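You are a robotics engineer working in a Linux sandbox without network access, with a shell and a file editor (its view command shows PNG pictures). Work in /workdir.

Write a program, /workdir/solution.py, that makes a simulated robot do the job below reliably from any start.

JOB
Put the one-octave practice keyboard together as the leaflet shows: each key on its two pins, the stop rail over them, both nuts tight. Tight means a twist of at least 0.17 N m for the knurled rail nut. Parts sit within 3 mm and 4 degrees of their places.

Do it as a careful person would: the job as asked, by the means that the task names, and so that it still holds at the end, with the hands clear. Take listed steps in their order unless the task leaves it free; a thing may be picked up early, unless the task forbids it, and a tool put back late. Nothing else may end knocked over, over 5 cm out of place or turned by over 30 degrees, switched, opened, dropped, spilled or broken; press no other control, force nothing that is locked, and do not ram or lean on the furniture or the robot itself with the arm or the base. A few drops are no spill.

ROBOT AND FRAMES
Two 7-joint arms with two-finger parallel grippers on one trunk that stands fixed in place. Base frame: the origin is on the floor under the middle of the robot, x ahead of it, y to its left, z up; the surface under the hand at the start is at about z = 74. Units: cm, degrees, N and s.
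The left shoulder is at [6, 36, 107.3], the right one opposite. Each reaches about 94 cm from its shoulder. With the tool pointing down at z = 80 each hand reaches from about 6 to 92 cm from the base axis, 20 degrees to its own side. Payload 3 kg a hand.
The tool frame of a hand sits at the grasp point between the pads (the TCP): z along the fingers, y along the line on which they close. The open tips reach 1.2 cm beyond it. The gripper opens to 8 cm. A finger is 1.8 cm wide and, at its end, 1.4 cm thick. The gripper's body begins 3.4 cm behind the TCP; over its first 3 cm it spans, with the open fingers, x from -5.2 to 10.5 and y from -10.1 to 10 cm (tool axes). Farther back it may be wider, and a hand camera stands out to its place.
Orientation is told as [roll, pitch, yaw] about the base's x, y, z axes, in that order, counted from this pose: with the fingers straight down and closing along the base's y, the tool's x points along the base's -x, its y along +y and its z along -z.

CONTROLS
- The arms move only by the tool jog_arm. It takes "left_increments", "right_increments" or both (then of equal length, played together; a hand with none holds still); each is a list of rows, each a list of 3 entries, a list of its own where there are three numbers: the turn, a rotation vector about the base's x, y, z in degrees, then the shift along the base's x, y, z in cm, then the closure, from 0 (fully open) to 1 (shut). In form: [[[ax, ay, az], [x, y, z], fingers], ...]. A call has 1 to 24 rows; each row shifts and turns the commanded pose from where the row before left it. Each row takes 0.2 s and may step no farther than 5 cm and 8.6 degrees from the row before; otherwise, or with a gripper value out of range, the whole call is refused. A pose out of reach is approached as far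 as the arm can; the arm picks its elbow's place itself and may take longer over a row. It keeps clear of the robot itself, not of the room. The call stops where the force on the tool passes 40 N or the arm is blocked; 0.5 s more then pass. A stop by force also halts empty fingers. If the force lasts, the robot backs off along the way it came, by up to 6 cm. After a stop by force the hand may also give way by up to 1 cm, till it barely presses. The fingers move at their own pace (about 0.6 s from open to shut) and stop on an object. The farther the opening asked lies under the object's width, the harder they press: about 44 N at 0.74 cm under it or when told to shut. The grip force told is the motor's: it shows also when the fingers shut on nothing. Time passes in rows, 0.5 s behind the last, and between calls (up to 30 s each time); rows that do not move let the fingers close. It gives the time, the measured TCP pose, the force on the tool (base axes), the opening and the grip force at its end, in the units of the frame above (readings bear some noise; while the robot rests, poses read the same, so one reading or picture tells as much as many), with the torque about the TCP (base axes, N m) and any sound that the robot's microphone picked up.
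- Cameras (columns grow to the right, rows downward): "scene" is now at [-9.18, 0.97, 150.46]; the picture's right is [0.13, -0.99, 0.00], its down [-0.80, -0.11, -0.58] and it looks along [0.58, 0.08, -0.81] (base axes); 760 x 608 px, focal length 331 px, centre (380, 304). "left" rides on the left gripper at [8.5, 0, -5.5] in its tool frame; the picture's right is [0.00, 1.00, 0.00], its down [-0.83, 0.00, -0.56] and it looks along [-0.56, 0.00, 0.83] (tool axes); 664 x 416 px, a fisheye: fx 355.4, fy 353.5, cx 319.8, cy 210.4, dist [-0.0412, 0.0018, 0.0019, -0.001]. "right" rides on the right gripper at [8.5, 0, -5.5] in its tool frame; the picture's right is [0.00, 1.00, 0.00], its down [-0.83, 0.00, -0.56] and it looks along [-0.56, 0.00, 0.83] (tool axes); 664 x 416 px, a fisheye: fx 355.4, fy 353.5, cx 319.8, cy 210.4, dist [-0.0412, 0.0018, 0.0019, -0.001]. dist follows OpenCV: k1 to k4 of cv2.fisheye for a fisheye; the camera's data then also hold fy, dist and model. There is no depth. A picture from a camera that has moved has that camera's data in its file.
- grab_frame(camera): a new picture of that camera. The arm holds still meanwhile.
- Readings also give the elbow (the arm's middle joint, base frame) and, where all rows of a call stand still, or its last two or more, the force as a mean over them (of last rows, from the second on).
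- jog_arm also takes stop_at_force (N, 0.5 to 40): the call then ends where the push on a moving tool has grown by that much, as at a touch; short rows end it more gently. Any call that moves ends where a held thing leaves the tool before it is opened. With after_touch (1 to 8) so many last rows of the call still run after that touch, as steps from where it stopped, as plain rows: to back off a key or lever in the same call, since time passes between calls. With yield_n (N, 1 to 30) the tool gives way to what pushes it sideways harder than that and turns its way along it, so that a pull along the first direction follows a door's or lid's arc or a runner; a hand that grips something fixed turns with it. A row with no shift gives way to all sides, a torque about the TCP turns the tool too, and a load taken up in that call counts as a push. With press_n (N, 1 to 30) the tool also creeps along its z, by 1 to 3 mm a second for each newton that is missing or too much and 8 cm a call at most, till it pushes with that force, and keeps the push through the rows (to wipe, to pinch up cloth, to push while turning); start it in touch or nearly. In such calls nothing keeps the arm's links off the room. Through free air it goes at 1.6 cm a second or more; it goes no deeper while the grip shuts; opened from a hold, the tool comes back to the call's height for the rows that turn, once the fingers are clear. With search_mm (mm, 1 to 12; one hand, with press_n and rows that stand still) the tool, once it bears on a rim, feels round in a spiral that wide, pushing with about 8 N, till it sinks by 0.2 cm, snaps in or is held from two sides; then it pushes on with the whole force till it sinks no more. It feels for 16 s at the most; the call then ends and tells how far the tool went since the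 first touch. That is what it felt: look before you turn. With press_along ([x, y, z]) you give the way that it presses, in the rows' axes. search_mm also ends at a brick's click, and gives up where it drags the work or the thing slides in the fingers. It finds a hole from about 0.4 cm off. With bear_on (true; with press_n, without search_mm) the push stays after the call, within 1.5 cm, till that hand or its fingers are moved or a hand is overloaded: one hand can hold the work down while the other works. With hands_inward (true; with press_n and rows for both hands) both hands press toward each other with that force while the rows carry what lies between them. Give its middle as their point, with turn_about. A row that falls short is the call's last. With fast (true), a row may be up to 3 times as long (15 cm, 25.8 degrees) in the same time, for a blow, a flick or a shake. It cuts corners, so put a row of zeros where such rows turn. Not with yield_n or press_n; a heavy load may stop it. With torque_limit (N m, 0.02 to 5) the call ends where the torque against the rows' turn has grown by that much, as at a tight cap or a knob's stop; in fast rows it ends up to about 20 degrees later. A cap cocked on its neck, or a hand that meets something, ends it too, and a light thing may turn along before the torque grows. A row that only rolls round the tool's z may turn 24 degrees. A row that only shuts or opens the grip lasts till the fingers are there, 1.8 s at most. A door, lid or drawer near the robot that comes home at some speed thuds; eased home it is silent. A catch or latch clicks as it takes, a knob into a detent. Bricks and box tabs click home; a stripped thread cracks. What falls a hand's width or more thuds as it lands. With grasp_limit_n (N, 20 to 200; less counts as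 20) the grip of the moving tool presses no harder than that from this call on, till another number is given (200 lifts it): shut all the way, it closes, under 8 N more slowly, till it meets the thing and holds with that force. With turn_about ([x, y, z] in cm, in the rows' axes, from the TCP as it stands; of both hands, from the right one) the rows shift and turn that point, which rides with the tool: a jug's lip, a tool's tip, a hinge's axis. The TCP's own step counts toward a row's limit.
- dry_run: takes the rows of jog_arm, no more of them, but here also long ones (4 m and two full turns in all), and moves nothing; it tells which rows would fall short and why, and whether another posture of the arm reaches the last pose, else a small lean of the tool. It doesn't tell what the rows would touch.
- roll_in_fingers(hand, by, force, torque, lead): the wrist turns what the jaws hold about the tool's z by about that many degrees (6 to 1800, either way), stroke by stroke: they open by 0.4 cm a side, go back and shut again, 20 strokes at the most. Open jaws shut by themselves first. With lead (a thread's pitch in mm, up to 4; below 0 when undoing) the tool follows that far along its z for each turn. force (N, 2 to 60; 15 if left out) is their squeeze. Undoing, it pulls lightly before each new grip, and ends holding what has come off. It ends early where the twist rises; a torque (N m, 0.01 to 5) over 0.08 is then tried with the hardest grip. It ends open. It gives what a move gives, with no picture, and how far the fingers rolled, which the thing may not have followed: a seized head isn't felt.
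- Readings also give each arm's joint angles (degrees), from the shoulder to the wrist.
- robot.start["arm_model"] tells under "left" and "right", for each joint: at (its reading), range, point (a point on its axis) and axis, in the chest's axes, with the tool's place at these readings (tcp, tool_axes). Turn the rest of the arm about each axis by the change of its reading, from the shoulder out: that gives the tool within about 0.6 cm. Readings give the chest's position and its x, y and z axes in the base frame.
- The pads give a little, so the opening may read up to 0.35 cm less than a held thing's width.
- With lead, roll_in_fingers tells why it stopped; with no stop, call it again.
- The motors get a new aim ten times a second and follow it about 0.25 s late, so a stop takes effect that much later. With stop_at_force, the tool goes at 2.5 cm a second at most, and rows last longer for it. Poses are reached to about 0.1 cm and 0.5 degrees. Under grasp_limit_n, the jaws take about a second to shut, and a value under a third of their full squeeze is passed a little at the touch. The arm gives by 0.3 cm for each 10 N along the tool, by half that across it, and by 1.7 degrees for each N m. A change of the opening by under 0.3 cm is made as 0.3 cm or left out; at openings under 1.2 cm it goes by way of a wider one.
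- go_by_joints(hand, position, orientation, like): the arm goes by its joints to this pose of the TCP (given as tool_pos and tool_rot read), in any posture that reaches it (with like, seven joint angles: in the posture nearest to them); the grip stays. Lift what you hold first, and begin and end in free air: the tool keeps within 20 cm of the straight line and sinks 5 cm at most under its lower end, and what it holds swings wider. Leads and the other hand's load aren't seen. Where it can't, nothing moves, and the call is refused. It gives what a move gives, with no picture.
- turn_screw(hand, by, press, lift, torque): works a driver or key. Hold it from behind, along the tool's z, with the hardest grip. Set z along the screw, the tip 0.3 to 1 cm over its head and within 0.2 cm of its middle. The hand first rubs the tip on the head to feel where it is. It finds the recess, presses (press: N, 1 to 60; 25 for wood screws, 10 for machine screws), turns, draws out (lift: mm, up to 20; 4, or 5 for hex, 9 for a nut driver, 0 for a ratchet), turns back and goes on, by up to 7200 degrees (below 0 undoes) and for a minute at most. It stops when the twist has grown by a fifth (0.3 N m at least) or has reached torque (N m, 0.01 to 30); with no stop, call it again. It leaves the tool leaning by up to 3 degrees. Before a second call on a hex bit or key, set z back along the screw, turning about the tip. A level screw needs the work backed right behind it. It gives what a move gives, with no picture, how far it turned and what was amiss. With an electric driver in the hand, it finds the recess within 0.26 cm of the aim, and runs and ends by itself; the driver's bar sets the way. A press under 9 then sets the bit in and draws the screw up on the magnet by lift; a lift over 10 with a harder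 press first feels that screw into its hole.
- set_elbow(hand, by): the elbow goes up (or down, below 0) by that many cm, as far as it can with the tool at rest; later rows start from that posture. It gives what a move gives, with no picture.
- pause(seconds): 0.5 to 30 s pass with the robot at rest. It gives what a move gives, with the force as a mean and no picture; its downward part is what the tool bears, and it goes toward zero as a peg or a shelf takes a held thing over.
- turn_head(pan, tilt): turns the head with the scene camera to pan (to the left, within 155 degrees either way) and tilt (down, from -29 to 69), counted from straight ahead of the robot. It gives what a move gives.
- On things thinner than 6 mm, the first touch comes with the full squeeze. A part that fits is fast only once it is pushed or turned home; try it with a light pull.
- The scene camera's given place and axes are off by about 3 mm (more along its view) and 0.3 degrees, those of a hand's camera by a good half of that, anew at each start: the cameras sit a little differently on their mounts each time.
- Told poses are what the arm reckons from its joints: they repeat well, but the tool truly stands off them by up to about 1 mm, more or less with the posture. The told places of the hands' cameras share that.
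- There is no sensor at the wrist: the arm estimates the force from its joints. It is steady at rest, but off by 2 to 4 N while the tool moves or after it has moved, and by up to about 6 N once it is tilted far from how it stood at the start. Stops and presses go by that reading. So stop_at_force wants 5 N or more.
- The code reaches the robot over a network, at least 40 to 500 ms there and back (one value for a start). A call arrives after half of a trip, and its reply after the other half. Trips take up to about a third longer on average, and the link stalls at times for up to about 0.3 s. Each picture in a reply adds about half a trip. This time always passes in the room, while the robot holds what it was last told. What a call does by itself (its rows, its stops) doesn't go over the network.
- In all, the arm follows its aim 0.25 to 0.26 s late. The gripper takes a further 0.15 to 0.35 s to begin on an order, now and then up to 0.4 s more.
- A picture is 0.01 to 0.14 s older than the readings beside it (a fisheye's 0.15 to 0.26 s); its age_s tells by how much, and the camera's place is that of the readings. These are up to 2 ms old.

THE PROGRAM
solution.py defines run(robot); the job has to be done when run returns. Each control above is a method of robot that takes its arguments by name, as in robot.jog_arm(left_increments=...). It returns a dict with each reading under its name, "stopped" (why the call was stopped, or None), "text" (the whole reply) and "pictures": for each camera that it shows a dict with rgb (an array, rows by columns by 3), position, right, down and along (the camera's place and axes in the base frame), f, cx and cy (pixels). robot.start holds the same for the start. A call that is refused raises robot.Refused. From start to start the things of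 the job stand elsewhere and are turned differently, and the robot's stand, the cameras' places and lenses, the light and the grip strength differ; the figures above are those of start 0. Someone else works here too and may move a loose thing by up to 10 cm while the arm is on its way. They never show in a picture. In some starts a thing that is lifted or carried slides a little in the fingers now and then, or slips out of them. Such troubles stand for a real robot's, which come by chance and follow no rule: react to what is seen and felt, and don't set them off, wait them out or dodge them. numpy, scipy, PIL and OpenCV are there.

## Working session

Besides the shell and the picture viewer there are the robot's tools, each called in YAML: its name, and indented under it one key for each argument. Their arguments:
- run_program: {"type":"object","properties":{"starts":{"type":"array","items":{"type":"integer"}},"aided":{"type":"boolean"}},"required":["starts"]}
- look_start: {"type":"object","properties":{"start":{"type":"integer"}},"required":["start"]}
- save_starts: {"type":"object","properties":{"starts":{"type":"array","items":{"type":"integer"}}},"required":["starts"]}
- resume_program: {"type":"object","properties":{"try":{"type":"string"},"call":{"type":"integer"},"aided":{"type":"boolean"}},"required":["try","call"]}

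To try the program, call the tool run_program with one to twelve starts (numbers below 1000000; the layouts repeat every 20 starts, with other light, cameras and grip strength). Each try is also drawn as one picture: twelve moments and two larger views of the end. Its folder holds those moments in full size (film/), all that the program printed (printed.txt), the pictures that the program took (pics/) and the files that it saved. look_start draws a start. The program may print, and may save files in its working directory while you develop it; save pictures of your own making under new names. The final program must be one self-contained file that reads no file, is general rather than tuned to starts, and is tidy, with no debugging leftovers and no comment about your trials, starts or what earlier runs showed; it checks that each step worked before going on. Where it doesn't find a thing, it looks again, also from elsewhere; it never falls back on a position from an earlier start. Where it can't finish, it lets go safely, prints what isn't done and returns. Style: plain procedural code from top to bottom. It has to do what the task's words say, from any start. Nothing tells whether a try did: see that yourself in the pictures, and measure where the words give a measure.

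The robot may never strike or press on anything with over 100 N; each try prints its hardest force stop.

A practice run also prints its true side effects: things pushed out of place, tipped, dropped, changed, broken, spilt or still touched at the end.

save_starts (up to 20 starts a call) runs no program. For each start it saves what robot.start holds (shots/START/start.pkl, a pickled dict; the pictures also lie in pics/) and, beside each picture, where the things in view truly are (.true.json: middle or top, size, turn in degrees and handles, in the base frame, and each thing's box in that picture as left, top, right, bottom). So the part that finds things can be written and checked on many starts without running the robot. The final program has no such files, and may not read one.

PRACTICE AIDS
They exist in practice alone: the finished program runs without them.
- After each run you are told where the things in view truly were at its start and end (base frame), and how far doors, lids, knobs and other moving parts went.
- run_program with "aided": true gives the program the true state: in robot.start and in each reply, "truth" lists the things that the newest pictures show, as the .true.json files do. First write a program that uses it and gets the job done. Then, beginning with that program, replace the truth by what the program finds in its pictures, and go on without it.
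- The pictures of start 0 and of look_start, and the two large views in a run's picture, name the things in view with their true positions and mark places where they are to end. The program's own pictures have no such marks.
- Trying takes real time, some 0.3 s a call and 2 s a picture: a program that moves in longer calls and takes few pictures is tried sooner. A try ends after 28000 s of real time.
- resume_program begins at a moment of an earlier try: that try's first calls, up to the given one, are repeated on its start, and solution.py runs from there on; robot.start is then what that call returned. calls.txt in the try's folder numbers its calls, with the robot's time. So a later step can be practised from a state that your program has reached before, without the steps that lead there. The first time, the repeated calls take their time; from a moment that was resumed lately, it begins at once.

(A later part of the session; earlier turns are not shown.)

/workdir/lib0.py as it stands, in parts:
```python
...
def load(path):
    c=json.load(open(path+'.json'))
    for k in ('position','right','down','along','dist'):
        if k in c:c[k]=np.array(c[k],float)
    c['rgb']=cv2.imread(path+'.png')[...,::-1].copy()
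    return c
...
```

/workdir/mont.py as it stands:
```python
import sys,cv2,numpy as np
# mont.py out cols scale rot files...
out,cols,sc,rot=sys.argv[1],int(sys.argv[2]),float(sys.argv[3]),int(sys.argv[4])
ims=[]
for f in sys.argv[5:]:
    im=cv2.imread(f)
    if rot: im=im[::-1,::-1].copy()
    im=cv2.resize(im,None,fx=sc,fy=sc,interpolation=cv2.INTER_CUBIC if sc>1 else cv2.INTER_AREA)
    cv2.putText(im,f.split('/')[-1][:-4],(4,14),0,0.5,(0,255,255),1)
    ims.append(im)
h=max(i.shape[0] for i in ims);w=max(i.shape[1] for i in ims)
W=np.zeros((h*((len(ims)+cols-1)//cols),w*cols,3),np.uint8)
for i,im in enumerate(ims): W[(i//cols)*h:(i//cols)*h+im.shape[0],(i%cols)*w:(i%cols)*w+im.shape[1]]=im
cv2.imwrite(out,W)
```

View /workdir/tmp/m.png

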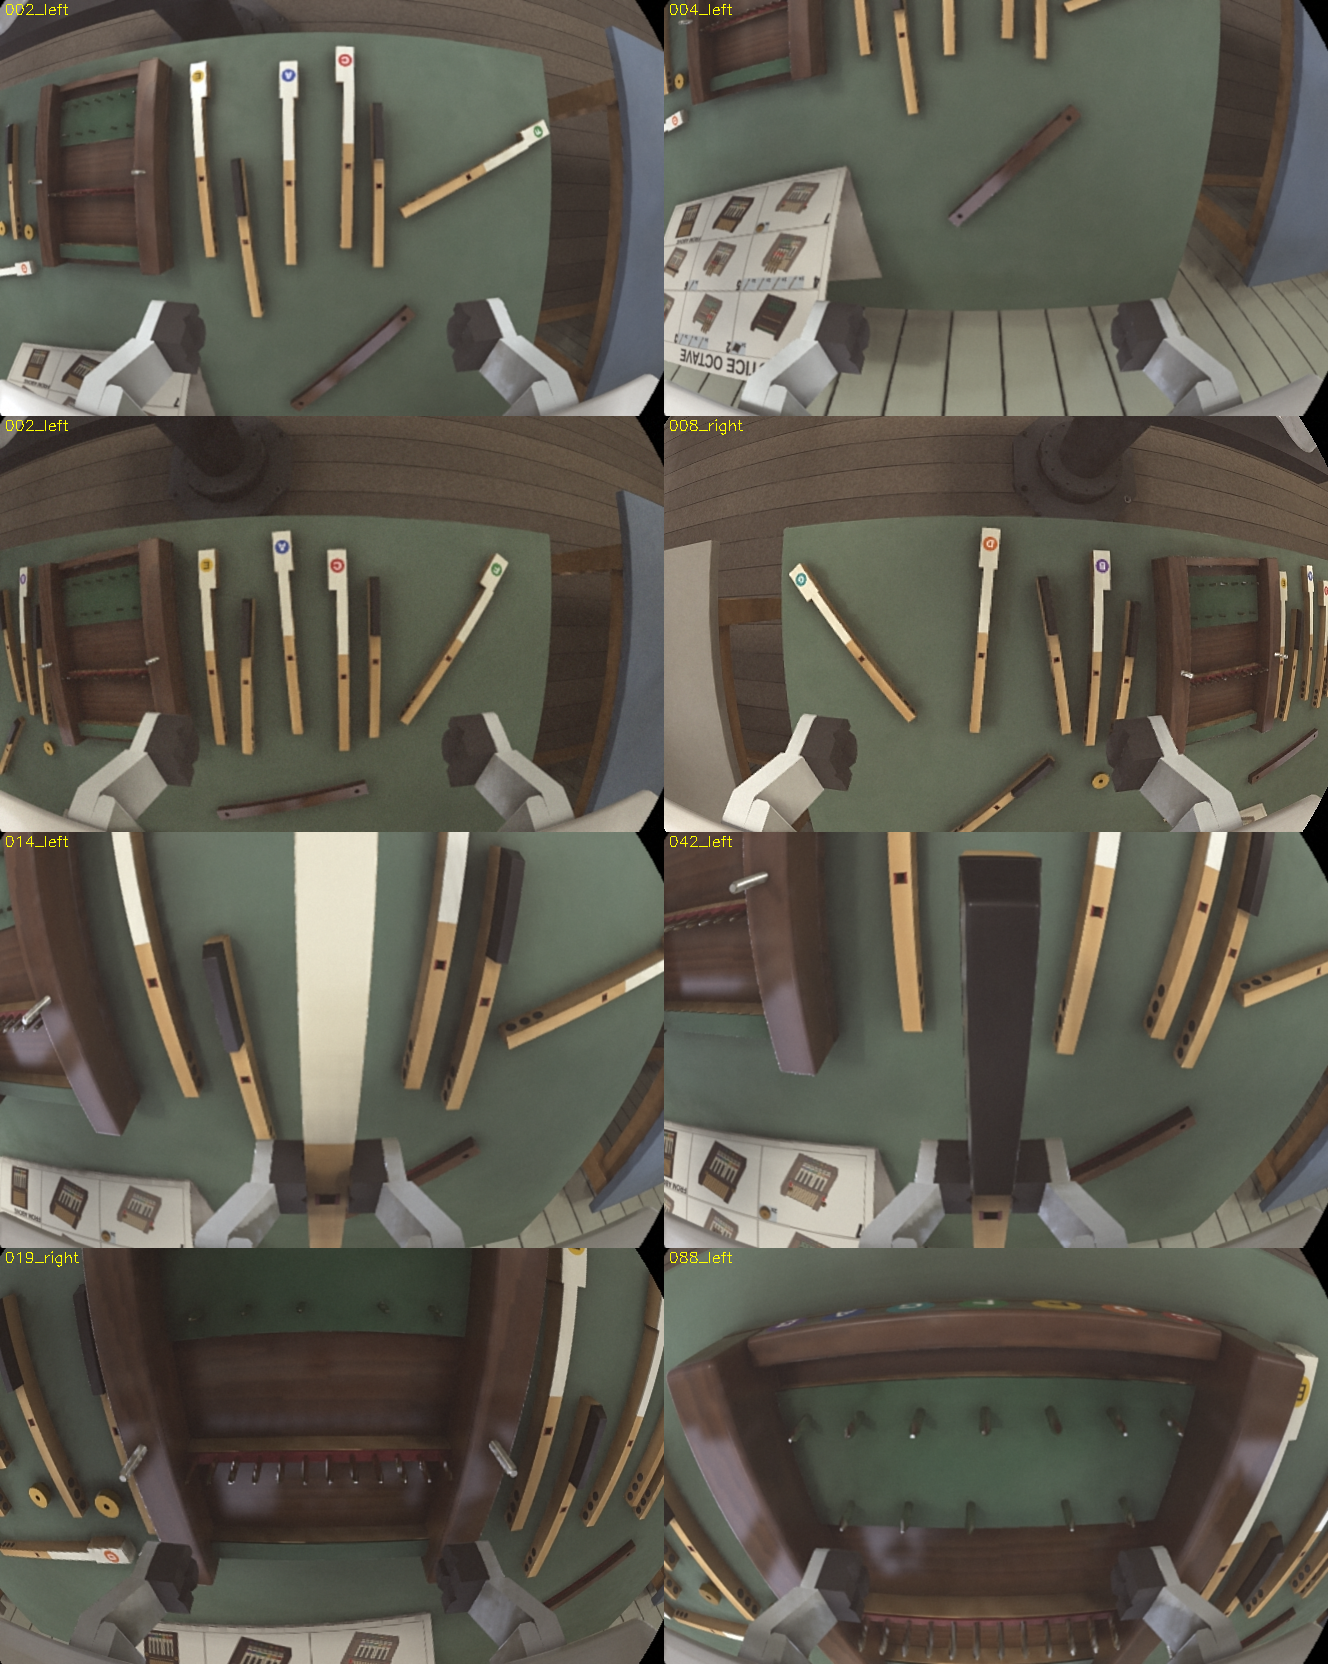

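```bash
cd /workdir && python mont.py tmp/m.png 4 0.5 0 $(for i in $(seq 0 19); do echo shots/$i/pics/000_left.png; done); sed -n 60,340p truth_all.txt | grep -E "START|frame|nut|rail" | awk '{printf "%s | ", $0} /START/{print ""}' | sed 's/  */ /g; s/\[[^]]*\]//g; s/0 {}//g' | cut -c1-330
```

```text
 keyboard frame (53.3, -5.9, 78.0)  -89.0  | knurled rail nut (77.6, -9.7, 74.7)  90.0  | knurled rail nut (82.8, -46.4, 74.7)  180.0  | START 4 16 | 
 key stop rail (68.9, 60.0, 74.7)  -177.0  | keyboard frame (61.6, 13.9, 78.0)  -90.0  | knurled rail nut (80.1, 6.8, 74.7)  170.0  | knurled rail nut (85.4, -13.0, 74.7)  108.0  | START 5 16 | 
 key stop rail (80.4, 37.1, 74.7)  -64.0  | keyboard frame (54.3, 3.5, 78.0)  -89.0  | knurled rail nut (73.5, -2.1, 74.7)  39.0  | knurled rail nut (70.4, -34.8, 74.7)  -107.0  | START 6 16 | 
 key stop rail (79.5, 31.7, 74.7)  -89.0  | keyboard frame (56.0, 3.8, 78.0)  -93.0  | knurled rail nut (74.7, 0.2, 74.7)  135.0  | knurled rail nut (79.6, -11.8, 74.7)  -15.0  | START 7 16 | 
 key stop rail (73.6, 14.0, 74.7)  102.0  | keyboard frame (53.7, 10.0, 78.0)  -91.0  | knurled rail nut (69.1, -6.8, 74.7)  95.0  | knurled rail nut (76.7, -9.0, 74.7)  7.0  | START 8 16 | 
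 key stop rail (67.5, 24.2, 74.7)  178.0  | keyboard frame (58.3, 7.4, 78.0)  -92.0  | knurled rail nut (74.4, -20.8, 74.7)  -52.0  | knurled rail nut (85.4, -21.9, 74.7)  -8.0  | START 9 16 | 
 key stop rail (64.0, 25.2, 74.7)  -103.0  | keyboard frame (48.7, -7.5, 78.0)  -86.0  | knurled rail nut (60.9, -36.4, 74.7)  6.0  | knurled rail nut (63.7, -46.8, 74.7)  -133.0  | START 10 16 | 
 key stop rail (76.5, 22.9, 74.7)  -94.0  | keyboard frame (60.0, -8.7, 78.0)  -88.0  | knurled rail nut (82.1, -44.8, 74.7)  83.0  | knurled rail nut (77.5, -49.7, 74.7)  119.0  | START 11 16 | 
 key stop rail (72.6, 39.2, 74.7)  103.0  | knurled rail nut (74.5, 7.5, 74.7)  142.0  | keyboard frame (54.5, 6.4, 78.0)  -96.0  | knurled rail nut (54.0, -35.6, 74.7)  -64.0  | START 12 16 | 
 key stop rail (77.3, 28.6, 74.7)  105.0  | keyboard frame (55.1, 2.8, 78.0)  -85.0  | knurled rail nut (83.4, -1.1, 74.7)  175.0  | knurled rail nut (73.7, -15.8, 74.7)  -139.0  | START 13 16 | 
 key stop rail (69.9, 17.4, 74.7)  -92.0  | keyboard frame (50.1, 13.5, 78.0)  -90.0  | knurled rail nut (70.4, -10.3, 74.7)  -81.0  | knurled rail nut (38.7, -24.7, 74.7)  45.0  | START 14 16 | 
 key stop rail (66.8, 39.0, 74.7)  -69.0  | keyboard frame (44.1, 9.3, 78.0)  -88.0  | knurled rail nut (64.6, -23.7, 74.7)  -118.0  | knurled rail nut (75.4, -31.6, 74.7)  -173.0  | START 15 16 | 
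 key stop rail (82.3, 35.0, 74.7)  41.0  | keyboard frame (50.9, -1.1, 78.0)  -93.0  | knurled rail nut (73.1, -10.0, 74.7)  -155.0  | knurled rail nut (64.5, -47.5, 74.7)  -78.0  | START 16 16 | 
 key stop rail (63.6, 45.1, 74.7)  170.0  | keyboard frame (39.5, -2.3, 78.0)  -84.0  | knurled rail nut (59.8, -15.7, 74.7)  37.0  | knurled rail nut (60.4, -23.2, 74.7)  43.0  | START 17 16 | 
 key stop rail (74.9, 39.3, 74.7)  83.0  | keyboard frame (55.1, 3.3, 78.0)  -93.0  | knurled rail nut (82.1, -30.6, 74.7)  28.0  | knurled rail nut (75.6, -34.3, 74.7)  -121.0  | START 18 16 | 
 key stop rail (69.2, 35.7, 74.7)  -94.0  | knurled rail nut (68.5, 2.3, 74.7)  141.0  | keyboard frame (49.7, -1.4, 78.0)  -86.0  | knurled rail nut (69.2, -30.2, 74.7)  114.0  | START 19 16 | 
 key stop rail (68.3, 8.2, 74.7)  174.0  | keyboard frame (64.5, -7.7, 78.0)  90.0  | knurled rail nut (77.2, -30.1, 74.7)  26.0  | knurled rail nut (70.8, -57.8, 74.7)  124.0  | 
```

View /workdir/tmp/m.png

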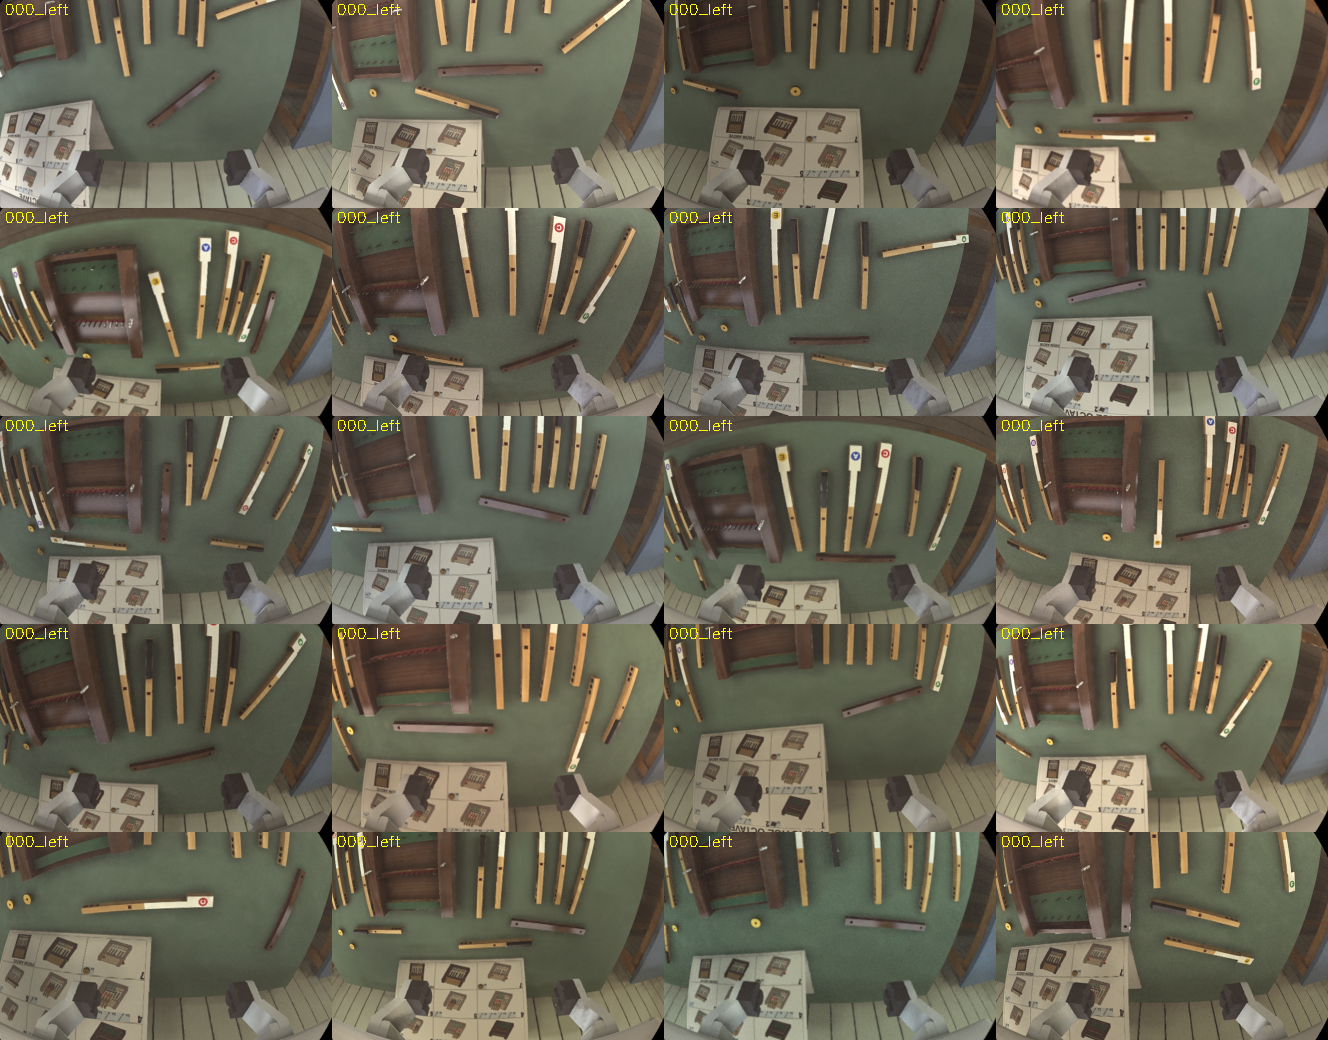

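```bash
cd /workdir && python -c "
import pickle,numpy as np
for s in range(20):
    d=pickle.load(open(f'shots/{s}/start.pkl','rb'))
    print(s,d['left_tool_pos'],d['left_tool_rot'],d['right_tool_pos'],d['right_tool_rot'],d['chest position'])
m=d['arm_model']['left']
print(m)
print([k for k in d])
"; cat runs/005_start0/calls.txt | head -8 | cut -c1-250; cat runs/002_start0/pics/003_right.json
```

```text
0 [57.64, 31.78, 105.84] [0.0, 0.0, 0.0] [49.38, -16.88, 110.1] [0.0, -0.1, 0.1] [-0.01, -0.0, 107.32]
1 [62.08, 29.17, 104.08] [0.0, 0.2, -0.1] [65.16, -18.57, 101.12] [0.0, 0.0, -0.1] [0.01, 0.0, 107.31]
2 [61.58, 15.29, 107.71] [0.0, 0.0, 0.0] [43.19, -28.35, 103.62] [0.0, -0.1, 0.2] [-0.02, 0.01, 107.29]
3 [56.76, 23.81, 100.27] [0.0, 0.0, 0.0] [49.2, -26.47, 103.81] [0.0, 0.0, 0.0] [-0.01, -0.0, 107.31]
4 [48.54, 29.86, 104.68] [0.0, 0.0, 0.0] [56.53, -9.08, 99.55] [0.1, -0.1, 0.0] [-0.01, 0.0, 107.3]
5 [52.96, 24.17, 100.33] [0.0, 0.0, 0.0] [54.4, -17.08, 104.47] [0.0, 0.0, 0.0] [0.0, -0.01, 107.31]
6 [53.49, 30.13, 105.87] [-0.1, 0.0, 0.2] [60.06, -21.33, 109.62] [0.0, 0.0, -0.1] [-0.0, -0.01, 107.33]
7 [61.68, 27.4, 109.28] [0.0, 0.0, -0.1] [50.6, -20.84, 99.44] [0.0, 0.1, 0.0] [0.0, 0.01, 107.31]
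8 [53.77, 22.94, 107.72] [0.0, 0.0, 0.0] [63.36, -25.86, 104.25] [0.0, 0.0, 0.0] [-0.0, 0.0, 107.28]
9 [51.63, 16.83, 104.36] [-0.1, 0.1, 0.0] [58.54, -33.54, 100.19] [0.0, 0.0, -0.1] [0.01, 0.01, 107.29]
10 [49.59, 13.8, 102.56] [0.0, 0.0, 0.0] [55.13, -31.26, 104.25] [0.0, 0.0, 0.0] [-0.01, -0.01, 107.3]
11 [50.76, 21.93, 108.83] [0.0, 0.0, 0.0] [53.87, -22.1, 108.83] [0.0, -0.1, 0.0] [-0.02, -0.01, 107.29]
12 [53.9, 25.71, 101.89] [0.0, 0.0, 0.0] [57.44, -29.46, 106.37] [0.0, 0.0, -0.3] [-0.02, 0.01, 107.31]
13 [58.34, 28.46, 99.78] [0.0, -0.1, 0.0] [62.16, -23.09, 107.78] [0.0, 0.0, -0.1] [-0.0, 0.01, 107.3]
14 [57.05, 23.4, 109.07] [0.1, 0.0, 0.0] [61.98, -22.71, 108.82] [0.0, 0.1, 0.0] [-0.02, 0.01, 107.3]
15 [48.94, 25.14, 109.83] [0.0, 0.0, -0.1] [49.49, -20.93, 109.51] [0.0, -0.1, 0.0] [0.01, -0.03, 107.29]
16 [57.92, 15.29, 100.67] [0.1, 0.1, 0.0] [62.79, -27.83, 107.91] [0.0, 0.0, 0.0] [-0.01, 0.0, 107.29]
17 [59.13, 22.95, 109.85] [0.0, 0.0, 0.0] [53.91, -25.27, 107.73] [0.0, 0.0, 0.0] [0.01, -0.01, 107.32]
18 [56.73, 19.27, 106.32] [0.0, 0.0, 0.0] [52.6, -22.44, 102.62] [0.0, 0.0, 0.0] [0.01, 0.01, 107.29]
19 [66.91, 13.93, 102.95] [0.0, 0.1, 0.1] [59.03, -36.29, 104.54] [0.0, 0.1, 0.0] [-0.0, 0.0, 107.3]
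{'at': [17.96, 19.3, 2.17, 98.66, -0.71, 62.16, 20.45], 'range': [[-164.0, 164.0], [-99.0, 99.0], [-164.0, 164.0], [6.0, 174.0], [-164.0, 164.0], [-33.0, 179.0], [-209.0, 119.0]], 'point': [[6.0, 36.0, 0.0], [6.0, 36.0, 0.0], [15.94, 32.78, 29.82], [23.24, 30.08, 27.1], [58.7, 17.03, 16.39], [58.7, 17.03, 16.39], [66.93, 13.96, 5.67]], 'axis': [[0.0, 0.0, -1.0], [0.3084, 0.9513, 0.0], [-0.3144, 0.1019, -0.9438], [0.3421, 0.9396, -0.0125], [-0.828, 0.3077, 0.4687], [0.3476, 0.9376, -0.0015], [0.0022, 0.0007, 1.0]], 'slides': [False, False, False, False, False, False, False], 'tcp': [66.91, 13.95, -4.33], 'tool_axes': [[-1.0, -0.0019, 0.0022], [-0.0019, 1.0, -0.0007], [-0.0022, -0.0007, -1.0]]}
['stopped', 'text', 'time', 'left_tool_pos', 'left_tool_rot', 'left_wrist_force', 'left_torque', 'left_finger_gap', 'left_gripper_force', 'left_joint angles', 'left_elbow', 'right_tool_pos', 'right_tool_rot', 'right_wrist_force', 'right_torque', 'right_finger_gap', 'right_gripper_force', 'right_joint angles', 'right_elbow', 'chest position', 'chest axes', 'pictures', 'arm_model']
1 2.2 s jog_arm
2 4.3 s jog_arm
3 5.1 s jog_arm
4 5.9 s jog_arm
5 6.8 s jog_arm
6 7.6 s jog_arm
7 8.4 s jog_arm
8 9.2 s jog_arm
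{"position": [75.76, -21.26, 102.67], "right": [-0.1155, 0.9933, 0.0018], "down": [0.5252, 0.0595, 0.8489], "along": [0.8431, 0.099, -0.5286], "f": 355.4, "cx": 319.8, "cy": 210.4, "fy": 353.5, "dist": [-0.0412, 0.0018, 0.0019, -0.001], "model": "fisheye", "age_s": 0.248}
```

```bash
cd /workdir && cat > solution.py <<'EOF'
import numpy as np
from scipy.spatial.transform import Rotation as Rot
R0=np.diag([-1.,1.,-1.])
def tool_R(rpy): return Rot.from_euler('xyz',rpy,degrees=True).as_matrix()@R0
def run(robot):
    r=robot.start
    for (x,y,z),pitch in (((46,20,117),30),((48,44,117),28),((62,46,117),16),((60,19,117),14)):
        rows={};n=1;D={}
        for h,s in (('left',1),('right',-1)):
            R=tool_R([0,pitch,0]);p=np.array([x,y*s,z])-R@[8.5,0,-5.5]
            D[h]=(Rot.from_matrix(R@tool_R(r[h+'_tool_rot']).T).as_rotvec(degrees=True),p-r[h+'_tool_pos'])
            n=max(n,int(np.linalg.norm(D[h][0])/8)+1,int(np.linalg.norm(D[h][1])/4.5)+1)
        r=robot.jog_arm(**{h+'_increments':[[list(a/n),list(d/n),0]]*n+[[[0,0,0],[0,0,0],0]] for h,(a,d) in D.items()})
        if r['stopped']:print(r['stopped'])
        for h in D: robot.grab_frame(camera=h)
EOF
```

```text
(no output)
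```

run_program:
  starts: [0,1,2,3,4,5,6,7,8,9]

```text
start 0: the program ran to its end; ended at 9 s after 12 calls; force stops 0; side effects: none; picture: runs/006_start0/film.png
truly, at the start (base frame, cm): keyboard frame middle [45.4, 0.9, 78.0], turned -89.0 degrees; yellow-dotted white key middle [44.4, 17.6, 74.9], turned -85.0 degrees; black key middle [55.1, 23.3, 75.4], turned -84.0 degrees; blue-dotted white key middle [45.2, 28.9, 74.9], turned -89.0 degrees; red-dotted white key middle [43.1, 35.7, 74.9], turned -91.0 degrees; black key middle [48.2, 39.9, 75.4], turned -90.0 degrees; green-dotted white key middle [45.2, 54.3, 74.9], turned -152.0 degrees; black key middle [47.1, -13.0, 75.4], turned -90.0 degrees; purple-dotted white key middle [53.8, -47.4, 74.9], turned 93.0 degrees; black key middle [45.9, -22.1, 75.4], turned -86.0 degrees; orange-dotted white key middle [63.3, -30.5, 74.9], turned -171.0 degrees; black key middle [40.4, -31.1, 75.4], turned -83.0 degrees; teal-dotted white key middle [44.9, -37.7, 74.9], turned -83.0 degrees; key stop rail middle [73.1, 36.8, 74.7], turned -45.0 degrees; knurled rail nut middle [54.5, -26.6, 74.7], turned 169.0 degrees; knurled rail nut middle [54.9, -17.3, 74.7], turned 33.0 degrees
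truly, at the end (base frame, cm): keyboard frame middle [45.4, 0.9, 78.0], turned -89.0 degrees; yellow-dotted white key middle [44.4, 17.6, 74.9], turned -85.0 degrees; black key middle [55.1, 23.3, 75.4], turned -84.0 degrees; blue-dotted white key middle [45.2, 28.9, 74.9], turned -89.0 degrees; red-dotted white key middle [43.1, 35.7, 74.9], turned -91.0 degrees; black key middle [48.2, 39.9, 75.4], turned -90.0 degrees; green-dotted white key middle [45.2, 54.3, 74.9], turned -152.0 degrees; black key middle [47.1, -13.0, 75.4], turned -90.0 degrees; purple-dotted white key middle [53.8, -47.4, 74.9], turned 93.0 degrees; black key middle [45.9, -22.1, 75.4], turned -86.0 degrees; orange-dotted white key middle [63.3, -30.5, 74.9], turned -171.0 degrees; black key middle [40.4, -31.1, 75.4], turned -83.0 degrees; teal-dotted white key middle [44.9, -37.7, 74.9], turned -83.0 degrees; key stop rail middle [73.1, 36.8, 74.7], turned -45.0 degrees; knurled rail nut middle [54.5, -26.6, 74.7], turned 169.0 degrees; knurled rail nut middle [54.9, -17.3, 74.7], turned 33.0 degrees

start 1: the program ran to its end; ended at 9 s after 12 calls; force stops 0; side effects: none; picture: runs/006_start1/film.png
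truly, at the start (base frame, cm): keyboard frame middle [53.7, 3.0, 78.0], turned 87.0 degrees; yellow-dotted white key middle [49.0, 19.4, 74.9], turned -86.0 degrees; black key middle [76.1, 21.1, 75.4], turned 159.0 degrees; blue-dotted white key middle [50.8, 26.5, 74.9], turned -97.0 degrees; red-dotted white key middle [46.9, 33.1, 74.9], turned -95.0 degrees; black key middle [45.0, 40.3, 75.4], turned -92.0 degrees; green-dotted white key middle [53.7, 53.3, 74.9], turned -136.0 degrees; black key middle [44.2, -13.6, 75.4], turned -95.0 degrees; purple-dotted white key middle [65.2, -19.0, 74.9], turned 93.0 degrees; black key middle [50.1, -24.8, 75.4], turned -88.0 degrees; orange-dotted white key middle [50.6, -29.1, 74.9], turned -90.0 degrees; black key middle [44.1, -34.7, 75.4], turned 89.0 degrees; teal-dotted white key middle [44.5, -46.8, 74.9], turned 47.0 degrees; key stop rail middle [68.1, 29.1, 74.7], turned 92.0 degrees; knurled rail nut middle [70.7, -39.9, 74.7], turned -53.0 degrees; knurled rail nut middle [72.8, -2.4, 74.7], turned -80.0 degrees
truly, at the end (base frame, cm): keyboard frame middle [53.7, 3.0, 78.0], turned 87.0 degrees; yellow-dotted white key middle [49.0, 19.4, 74.9], turned -86.0 degrees; black key middle [76.1, 21.1, 75.4], turned 159.0 degrees; blue-dotted white key middle [50.8, 26.5, 74.9], turned -97.0 degrees; red-dotted white key middle [46.9, 33.1, 74.9], turned -95.0 degrees; black key middle [45.0, 40.3, 75.4], turned -92.0 degrees; green-dotted white key middle [53.7, 53.3, 74.9], turned -136.0 degrees; black key middle [44.2, -13.6, 75.4], turned -95.0 degrees; purple-dotted white key middle [65.2, -19.0, 74.9], turned 93.0 degrees; black key middle [50.1, -24.8, 75.4], turned -88.0 degrees; orange-dotted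 white key middle [50.6, -29.1, 74.9], turned -90.0 degrees; black key middle [44.1, -34.7, 75.4], turned 89.0 degrees; teal-dotted white key middle [44.5, -46.8, 74.9], turned 47.0 degrees; key stop rail middle [68.1, 29.1, 74.7], turned 92.0 degrees; knurled rail nut middle [70.7, -39.9, 74.7], turned -53.0 degrees; knurled rail nut middle [72.8, -2.4, 74.7], turned -80.0 degrees

start 2: the program ran to its end; ended at 12 s after 12 calls; force stops 0; side effects: none; picture: runs/006_start2/film.png
truly, at the start (base frame, cm): keyboard frame middle [52.1, -8.0, 78.0], turned -89.0 degrees; yellow-dotted white key middle [51.3, 7.9, 74.9], turned -90.0 degrees; black key middle [58.1, 13.4, 75.4], turned -94.0 degrees; blue-dotted white key middle [51.5, 19.8, 74.9], turned -92.0 degrees; red-dotted white key middle [51.3, 25.7, 74.9], turned -87.0 degrees; black key middle [52.1, 29.8, 75.4], turned -90.0 degrees; green-dotted white key middle [49.8, 34.8, 74.9], turned -89.0 degrees; black key middle [72.7, -17.9, 75.4], turned 163.0 degrees; purple-dotted white key middle [53.2, -23.9, 74.9], turned -95.0 degrees; black key middle [47.0, -56.2, 75.4], turned 72.0 degrees; orange-dotted white key middle [51.2, -41.6, 74.9], turned -92.0 degrees; black key middle [56.2, -33.6, 75.4], turned -109.0 degrees; teal-dotted white key middle [56.6, -48.0, 74.9], turned -86.0 degrees; key stop rail middle [57.9, 42.2, 74.7], turned 169.0 degrees; knurled rail nut middle [74.6, 8.3, 74.7], turned -22.0 degrees; knurled rail nut middle [72.7, -35.5, 74.7], turned -12.0 degrees
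truly, at the end (base frame, cm): keyboard frame middle [52.1, -8.0, 78.0], turned -89.0 degrees; yellow-dotted white key middle [51.3, 7.9, 74.9], turned -90.0 degrees; black key middle [58.1, 13.4, 75.4], turned -94.0 degrees; blue-dotted white key middle [51.5, 19.8, 74.9], turned -92.0 degrees; red-dotted white key middle [51.3, 25.7, 74.9], turned -87.0 degrees; black key middle [52.1, 29.8, 75.4], turned -90.0 degrees; green-dotted white key middle [49.8, 34.8, 74.9], turned -89.0 degrees; black key middle [72.7, -17.9, 75.4], turned 163.0 degrees; purple-dotted white key middle [53.2, -23.9, 74.9], turned -95.0 degrees; black key middle [47.0, -56.2, 75.4], turned 72.0 degrees; orange-dotted white key middle [51.2, -41.6, 74.9], turned -92.0 degrees; black key middle [56.2, -33.6, 75.4], turned -109.0 degrees; teal-dotted white key middle [56.6, -48.0, 74.9], turned -86.0 degrees; key stop rail middle [57.9, 42.2, 74.7], turned 169.0 degrees; knurled rail nut middle [74.6, 8.3, 74.7], turned -22.0 degrees; knurled rail nut middle [72.7, -35.5, 74.7], turned -12.0 degrees

start 3: the program ran to its end; ended at 8 s after 12 calls; force stops 0; side effects: none; picture: runs/006_start3/film.png
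truly, at the start (base frame, cm): keyboard frame middle [53.3, -5.9, 78.0], turned -89.0 degrees; yellow-dotted white key middle [78.6, 10.8, 74.9], turned -179.0 degrees; black key middle [57.6, 13.4, 75.4], turned -91.0 degrees; blue-dotted white key middle [55.7, 19.0, 74.9], turned -96.0 degrees; red-dotted white key middle [52.3, 25.4, 74.9], turned -89.0 degrees; black key middle [52.9, 34.1, 75.4], turned -92.0 degrees; green-dotted white key middle [52.0, 42.3, 74.9], turned 105.0 degrees; black key middle [59.8, -54.3, 75.4], turned 93.0 degrees; purple-dotted white key middle [64.6, -23.5, 74.9], turned -88.0 degrees; black key middle [66.6, -30.1, 75.4], turned -102.0 degrees; orange-dotted white key middle [58.2, -40.0, 74.9], turned -101.0 degrees; black key middle [57.8, -46.0, 75.4], turned 89.0 degrees; teal-dotted white key middle [54.5, -49.3, 74.9], turned -90.0 degrees; key stop rail middle [72.8, 20.7, 74.7], turned -88.0 degrees; knurled rail nut middle [82.8, -46.4, 74.7], turned 180.0 degrees; knurled rail nut middle [77.6, -9.7, 74.7], turned 90.0 degrees
truly, at the end (base frame, cm): keyboard frame middle [53.3, -5.9, 78.0], turned -89.0 degrees; yellow-dotted white key middle [78.6, 10.8, 74.9], turned -179.0 degrees; black key middle [57.6, 13.4, 75.4], turned -91.0 degrees; blue-dotted white key middle [55.7, 19.0, 74.9], turned -96.0 degrees; red-dotted white key middle [52.3, 25.4, 74.9], turned -89.0 degrees; black key middle [52.9, 34.1, 75.4], turned -92.0 degrees; green-dotted white key middle [52.0, 42.3, 74.9], turned 105.0 degrees; black key middle [59.8, -54.3, 75.4], turned 93.0 degrees; purple-dotted white key middle [64.6, -23.5, 74.9], turned -88.0 degrees; black key middle [66.6, -30.1, 75.4], turned -102.0 degrees; orange-dotted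 white key middle [58.2, -40.0, 74.9], turned -101.0 degrees; black key middle [57.8, -46.0, 75.4], turned 89.0 degrees; teal-dotted white key middle [54.5, -49.3, 74.9], turned -90.0 degrees; key stop rail middle [72.8, 20.7, 74.7], turned -88.0 degrees; knurled rail nut middle [82.8, -46.4, 74.7], turned 180.0 degrees; knurled rail nut middle [77.6, -9.7, 74.7], turned 90.0 degrees

start 4: the program ran to its end; ended at 10 s after 12 calls; force stops 0; side effects: none; picture: runs/006_start4/film.png
truly, at the start (base frame, cm): keyboard frame middle [61.6, 13.9, 78.0], turned -90.0 degrees; yellow-dotted white key middle [66.0, 31.9, 74.9], turned -75.0 degrees; black key middle [84.6, 38.8, 75.4], turned 2.0 degrees; blue-dotted white key middle [58.6, 39.7, 74.9], turned -87.0 degrees; red-dotted white key middle [56.6, 45.0, 74.9], turned -90.0 degrees; black key middle [60.2, 49.0, 75.4], turned -90.0 degrees; green-dotted white key middle [60.6, 54.2, 74.9], turned 87.0 degrees; black key middle [66.6, -2.6, 75.4], turned 100.0 degrees; purple-dotted white key middle [61.7, -8.9, 74.9], turned -89.0 degrees; black key middle [68.9, -15.8, 75.4], turned -88.0 degrees; orange-dotted white key middle [64.6, -19.8, 74.9], turned -89.0 degrees; black key middle [68.5, -34.7, 75.4], turned 114.0 degrees; teal-dotted white key middle [62.3, -25.5, 74.9], turned -94.0 degrees; key stop rail middle [68.9, 60.0, 74.7], turned -177.0 degrees; knurled rail nut middle [85.4, -13.0, 74.7], turned 108.0 degrees; knurled rail nut middle [80.1, 6.8, 74.7], turned 170.0 degrees
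truly, at the end (base frame, cm): keyboard frame middle [61.6, 13.9, 78.0], turned -90.0 degrees; yellow-dotted white key middle [66.0, 31.9, 74.9], turned -75.0 degrees; black key middle [84.6, 38.8, 75.4], turned 2.0 degrees; blue-dotted white key middle [58.6, 39.7, 74.9], turned -87.0 degrees; red-dotted white key middle [56.6, 45.0, 74.9], turned -90.0 degrees; black key middle [60.2, 49.0, 75.4], turned -90.0 degrees; green-dotted white key middle [60.6, 54.2, 74.9], turned 87.0 degrees; black key middle [66.6, -2.6, 75.4], turned 100.0 degrees; purple-dotted white key middle [61.7, -8.9, 74.9], turned -89.0 degrees; black key middle [68.9, -15.8, 75.4], turned -88.0 degrees; orange-dotted white key middle [64.6, -19.8, 74.9], turned -89.0 degrees; black key middle [68.5, -34.7, 75.4], turned 114.0 degrees; teal-dotted white key middle [62.3, -25.5, 74.9], turned -94.0 degrees; key stop rail middle [68.9, 60.0, 74.7], turned -177.0 degrees; knurled rail nut middle [85.4, -13.0, 74.7], turned 108.0 degrees; knurled rail nut middle [80.1, 6.8, 74.7], turned 170.0 degrees

start 5: the program ran to its end; ended at 8 s after 12 calls; force stops 0; side effects: none; picture: runs/006_start5/film.png
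truly, at the start (base frame, cm): keyboard frame middle [54.3, 3.5, 78.0], turned -89.0 degrees; yellow-dotted white key middle [53.0, 19.9, 74.9], turned -84.0 degrees; black key middle [80.0, 6.3, 75.4], turned -10.0 degrees; blue-dotted white key middle [52.7, 28.0, 74.9], turned -87.0 degrees; red-dotted white key middle [58.0, 35.6, 74.9], turned -92.0 degrees; black key middle [55.1, 40.9, 75.4], turned -96.0 degrees; green-dotted white key middle [55.7, 50.2, 74.9], turned 68.0 degrees; black key middle [61.9, -11.5, 75.4], turned -84.0 degrees; purple-dotted white key middle [55.6, -17.3, 74.9], turned -89.0 degrees; black key middle [63.4, -23.5, 75.4], turned -96.0 degrees; orange-dotted white key middle [66.0, -28.7, 74.9], turned -93.0 degrees; black key middle [51.3, -35.6, 75.4], turned -95.0 degrees; teal-dotted white key middle [60.1, -43.1, 74.9], turned -88.0 degrees; key stop rail middle [80.4, 37.1, 74.7], turned -64.0 degrees; knurled rail nut middle [70.4, -34.8, 74.7], turned -107.0 degrees; knurled rail nut middle [73.5, -2.1, 74.7], turned 39.0 degrees
truly, at the end (base frame, cm): keyboard frame middle [54.3, 3.5, 78.0], turned -89.0 degrees; yellow-dotted white key middle [53.0, 19.9, 74.9], turned -84.0 degrees; black key middle [80.0, 6.3, 75.4], turned -10.0 degrees; blue-dotted white key middle [52.7, 28.0, 74.9], turned -87.0 degrees; red-dotted white key middle [58.0, 35.6, 74.9], turned -92.0 degrees; black key middle [55.1, 40.9, 75.4], turned -96.0 degrees; green-dotted white key middle [55.7, 50.2, 74.9], turned 68.0 degrees; black key middle [61.9, -11.5, 75.4], turned -84.0 degrees; purple-dotted white key middle [55.6, -17.3, 74.9], turned -89.0 degrees; black key middle [63.4, -23.5, 75.4], turned -96.0 degrees; orange-dotted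 white key middle [66.0, -28.7, 74.9], turned -93.0 degrees; black key middle [51.3, -35.6, 75.4], turned -95.0 degrees; teal-dotted white key middle [60.1, -43.1, 74.9], turned -88.0 degrees; key stop rail middle [80.4, 37.1, 74.7], turned -64.0 degrees; knurled rail nut middle [70.4, -34.8, 74.7], turned -107.0 degrees; knurled rail nut middle [73.5, -2.1, 74.7], turned 39.0 degrees

start 6: the program ran to its end; ended at 9 s after 12 calls; force stops 0; side effects: none; picture: runs/006_start6/film.png
truly, at the start (base frame, cm): keyboard frame middle [56.0, 3.8, 78.0], turned -93.0 degrees; yellow-dotted white key middle [56.6, 19.9, 74.9], turned -94.0 degrees; black key middle [57.1, 24.2, 75.4], turned -90.0 degrees; blue-dotted white key middle [52.4, 30.5, 74.9], turned -100.0 degrees; red-dotted white key middle [89.2, 39.0, 74.9], turned 162.0 degrees; black key middle [57.5, 39.0, 75.4], turned -85.0 degrees; green-dotted white key middle [49.7, 54.9, 74.9], turned -163.0 degrees; black key middle [56.3, -11.7, 75.4], turned 90.0 degrees; purple-dotted white key middle [78.6, -40.5, 74.9], turned -22.0 degrees; black key middle [68.2, -16.5, 75.4], turned -90.0 degrees; orange-dotted white key middle [55.6, -23.8, 74.9], turned 92.0 degrees; black key middle [51.4, -35.6, 75.4], turned -86.0 degrees; teal-dotted white key middle [59.1, -47.2, 74.9], turned -119.0 degrees; key stop rail middle [79.5, 31.7, 74.7], turned -89.0 degrees; knurled rail nut middle [79.6, -11.8, 74.7], turned -15.0 degrees; knurled rail nut middle [74.7, 0.2, 74.7], turned 135.0 degrees
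truly, at the end (base frame, cm): keyboard frame middle [56.0, 3.8, 78.0], turned -93.0 degrees; yellow-dotted white key middle [56.6, 19.9, 74.9], turned -94.0 degrees; black key middle [57.1, 24.2, 75.4], turned -90.0 degrees; blue-dotted white key middle [52.4, 30.5, 74.9], turned -100.0 degrees; red-dotted white key middle [89.2, 39.0, 74.9], turned 162.0 degrees; black key middle [57.5, 39.0, 75.4], turned -85.0 degrees; green-dotted white key middle [49.7, 54.9, 74.9], turned -163.0 degrees; black key middle [56.3, -11.7, 75.4], turned 90.0 degrees; purple-dotted white key middle [78.6, -40.5, 74.9], turned -22.0 degrees; black key middle [68.2, -16.5, 75.4], turned -90.0 degrees; orange-dotted white key middle [55.6, -23.8, 74.9], turned 92.0 degrees; black key middle [51.4, -35.6, 75.4], turned -86.0 degrees; teal-dotted white key middle [59.1, -47.2, 74.9], turned -119.0 degrees; key stop rail middle [79.5, 31.7, 74.7], turned -89.0 degrees; knurled rail nut middle [79.6, -11.8, 74.7], turned -15.0 degrees; knurled rail nut middle [74.7, 0.2, 74.7], turned 135.0 degrees

start 7: the program ran to its end; ended at 12 s after 12 calls; force stops 0; side effects: none; picture: runs/006_start7/film.png
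truly, at the start (base frame, cm): keyboard frame middle [53.7, 10.0, 78.0], turned -91.0 degrees; yellow-dotted white key middle [54.5, 24.3, 74.9], turned -90.0 degrees; black key middle [57.1, 29.2, 75.4], turned -90.0 degrees; blue-dotted white key middle [54.6, 33.5, 74.9], turned -88.0 degrees; red-dotted white key middle [55.5, 39.6, 74.9], turned -92.0 degrees; black key middle [83.0, 45.8, 75.4], turned 115.0 degrees; green-dotted white key middle [53.0, 45.3, 74.9], turned -96.0 degrees; black key middle [55.5, -9.7, 75.4], turned -92.0 degrees; purple-dotted white key middle [58.9, -13.6, 74.9], turned -91.0 degrees; black key middle [61.7, -18.5, 75.4], turned -92.0 degrees; orange-dotted white key middle [53.3, -23.7, 74.9], turned -85.0 degrees; black key middle [57.1, -28.8, 75.4], turned -90.0 degrees; teal-dotted white key middle [56.1, -42.7, 74.9], turned -34.0 degrees; key stop rail middle [73.6, 14.0, 74.7], turned 102.0 degrees; knurled rail nut middle [69.1, -6.8, 74.7], turned 95.0 degrees; knurled rail nut middle [76.7, -9.0, 74.7], turned 7.0 degrees
truly, at the end (base frame, cm): keyboard frame middle [53.7, 10.0, 78.0], turned -91.0 degrees; yellow-dotted white key middle [54.5, 24.3, 74.9], turned -90.0 degrees; black key middle [57.1, 29.2, 75.4], turned -90.0 degrees; blue-dotted white key middle [54.6, 33.5, 74.9], turned -88.0 degrees; red-dotted white key middle [55.5, 39.6, 74.9], turned -92.0 degrees; black key middle [83.0, 45.8, 75.4], turned 115.0 degrees; green-dotted white key middle [53.0, 45.3, 74.9], turned -96.0 degrees; black key middle [55.5, -9.7, 75.4], turned -92.0 degrees; purple-dotted white key middle [58.9, -13.6, 74.9], turned -91.0 degrees; black key middle [61.7, -18.5, 75.4], turned -92.0 degrees; orange-dotted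 white key middle [53.3, -23.7, 74.9], turned -85.0 degrees; black key middle [57.1, -28.8, 75.4], turned -90.0 degrees; teal-dotted white key middle [56.1, -42.7, 74.9], turned -34.0 degrees; key stop rail middle [73.6, 14.0, 74.7], turned 102.0 degrees; knurled rail nut middle [69.1, -6.8, 74.7], turned 95.0 degrees; knurled rail nut middle [76.7, -9.0, 74.7], turned 7.0 degrees

start 8: the program ran to its end; ended at 8 s after 12 calls; force stops 0; side effects: none; picture: runs/006_start8/film.png
truly, at the start (base frame, cm): keyboard frame middle [58.3, 7.4, 78.0], turned -92.0 degrees; yellow-dotted white key middle [79.6, 0.1, 74.9], turned -5.0 degrees; black key middle [56.0, 29.4, 75.4], turned -88.0 degrees; blue-dotted white key middle [51.9, 35.9, 74.9], turned -100.0 degrees; red-dotted white key middle [56.3, 49.1, 74.9], turned 72.0 degrees; black key middle [80.8, 47.9, 75.4], turned 169.0 degrees; green-dotted white key middle [57.9, 61.3, 74.9], turned -107.0 degrees; black key middle [64.0, -10.3, 75.4], turned -87.0 degrees; purple-dotted white key middle [60.7, -14.6, 74.9], turned 89.0 degrees; black key middle [59.0, -18.8, 75.4], turned -89.0 degrees; orange-dotted white key middle [52.9, -23.8, 74.9], turned -94.0 degrees; black key middle [54.0, -30.7, 75.4], turned -90.0 degrees; teal-dotted white key middle [54.7, -42.7, 74.9], turned -69.0 degrees; key stop rail middle [67.5, 24.2, 74.7], turned 178.0 degrees; knurled rail nut middle [85.4, -21.9, 74.7], turned -8.0 degrees; knurled rail nut middle [74.4, -20.8, 74.7], turned -52.0 degrees
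truly, at the end (base frame, cm): keyboard frame middle [58.3, 7.4, 78.0], turned -92.0 degrees; yellow-dotted white key middle [79.6, 0.1, 74.9], turned -5.0 degrees; black key middle [56.0, 29.4, 75.4], turned -88.0 degrees; blue-dotted white key middle [51.9, 35.9, 74.9], turned -100.0 degrees; red-dotted white key middle [56.3, 49.1, 74.9], turned 72.0 degrees; black key middle [80.8, 47.9, 75.4], turned 169.0 degrees; green-dotted white key middle [57.9, 61.3, 74.9], turned -107.0 degrees; black key middle [64.0, -10.3, 75.4], turned -87.0 degrees; purple-dotted white key middle [60.7, -14.6, 74.9], turned 89.0 degrees; black key middle [59.0, -18.8, 75.4], turned -89.0 degrees; orange-dotted white key middle [52.9, -23.8, 74.9], turned -94.0 degrees; black key middle [54.0, -30.7, 75.4], turned -90.0 degrees; teal-dotted white key middle [54.7, -42.7, 74.9], turned -69.0 degrees; key stop rail middle [67.5, 24.2, 74.7], turned 178.0 degrees; knurled rail nut middle [85.4, -21.9, 74.7], turned -8.0 degrees; knurled rail nut middle [74.4, -20.8, 74.7], turned -52.0 degrees

start 9: the program ran to its end; ended at 11 s after 12 calls; force stops 0; side effects: none; picture: runs/006_start9/film.png
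truly, at the start (base frame, cm): keyboard frame middle [48.7, -7.5, 78.0], turned -86.0 degrees; yellow-dotted white key middle [42.9, 13.5, 74.9], turned -87.0 degrees; black key middle [54.0, 40.9, 75.4], turned 88.0 degrees; blue-dotted white key middle [45.7, 19.8, 74.9], turned -92.0 degrees; red-dotted white key middle [45.9, 25.7, 74.9], turned -89.0 degrees; black key middle [47.1, 29.8, 75.4], turned -90.0 degrees; green-dotted white key middle [44.7, 33.9, 74.9], turned -88.0 degrees; black key middle [47.6, -22.9, 75.4], turned -90.0 degrees; purple-dotted white key middle [44.3, -27.1, 74.9], turned -88.0 degrees; black key middle [48.8, -31.0, 75.4], turned -91.0 degrees; orange-dotted white key middle [42.6, -37.7, 74.9], turned -93.0 degrees; black key middle [46.2, -51.5, 75.4], turned -54.0 degrees; teal-dotted white key middle [69.9, -28.0, 74.9], turned 0.0 degrees; key stop rail middle [64.0, 25.2, 74.7], turned -103.0 degrees; knurled rail nut middle [63.7, -46.8, 74.7], turned -133.0 degrees; knurled rail nut middle [60.9, -36.4, 74.7], turned 6.0 degrees
truly, at the end (base frame, cm): keyboard frame middle [48.7, -7.5, 78.0], turned -86.0 degrees; yellow-dotted white key middle [42.9, 13.5, 74.9], turned -87.0 degrees; black key middle [54.0, 40.9, 75.4], turned 88.0 degrees; blue-dotted white key middle [45.7, 19.8, 74.9], turned -92.0 degrees; red-dotted white key middle [45.9, 25.7, 74.9], turned -89.0 degrees; black key middle [47.1, 29.8, 75.4], turned -90.0 degrees; green-dotted white key middle [44.7, 33.9, 74.9], turned -88.0 degrees; black key middle [47.6, -22.9, 75.4], turned -90.0 degrees; purple-dotted white key middle [44.3, -27.1, 74.9], turned -88.0 degrees; black key middle [48.8, -31.0, 75.4], turned -91.0 degrees; orange-dotted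 white key middle [42.6, -37.7, 74.9], turned -93.0 degrees; black key middle [46.2, -51.5, 75.4], turned -54.0 degrees; teal-dotted white key middle [69.9, -28.0, 74.9], turned 0.0 degrees; key stop rail middle [64.0, 25.2, 74.7], turned -103.0 degrees; knurled rail nut middle [63.7, -46.8, 74.7], turned -133.0 degrees; knurled rail nut middle [60.9, -36.4, 74.7], turned 6.0 degrees
```

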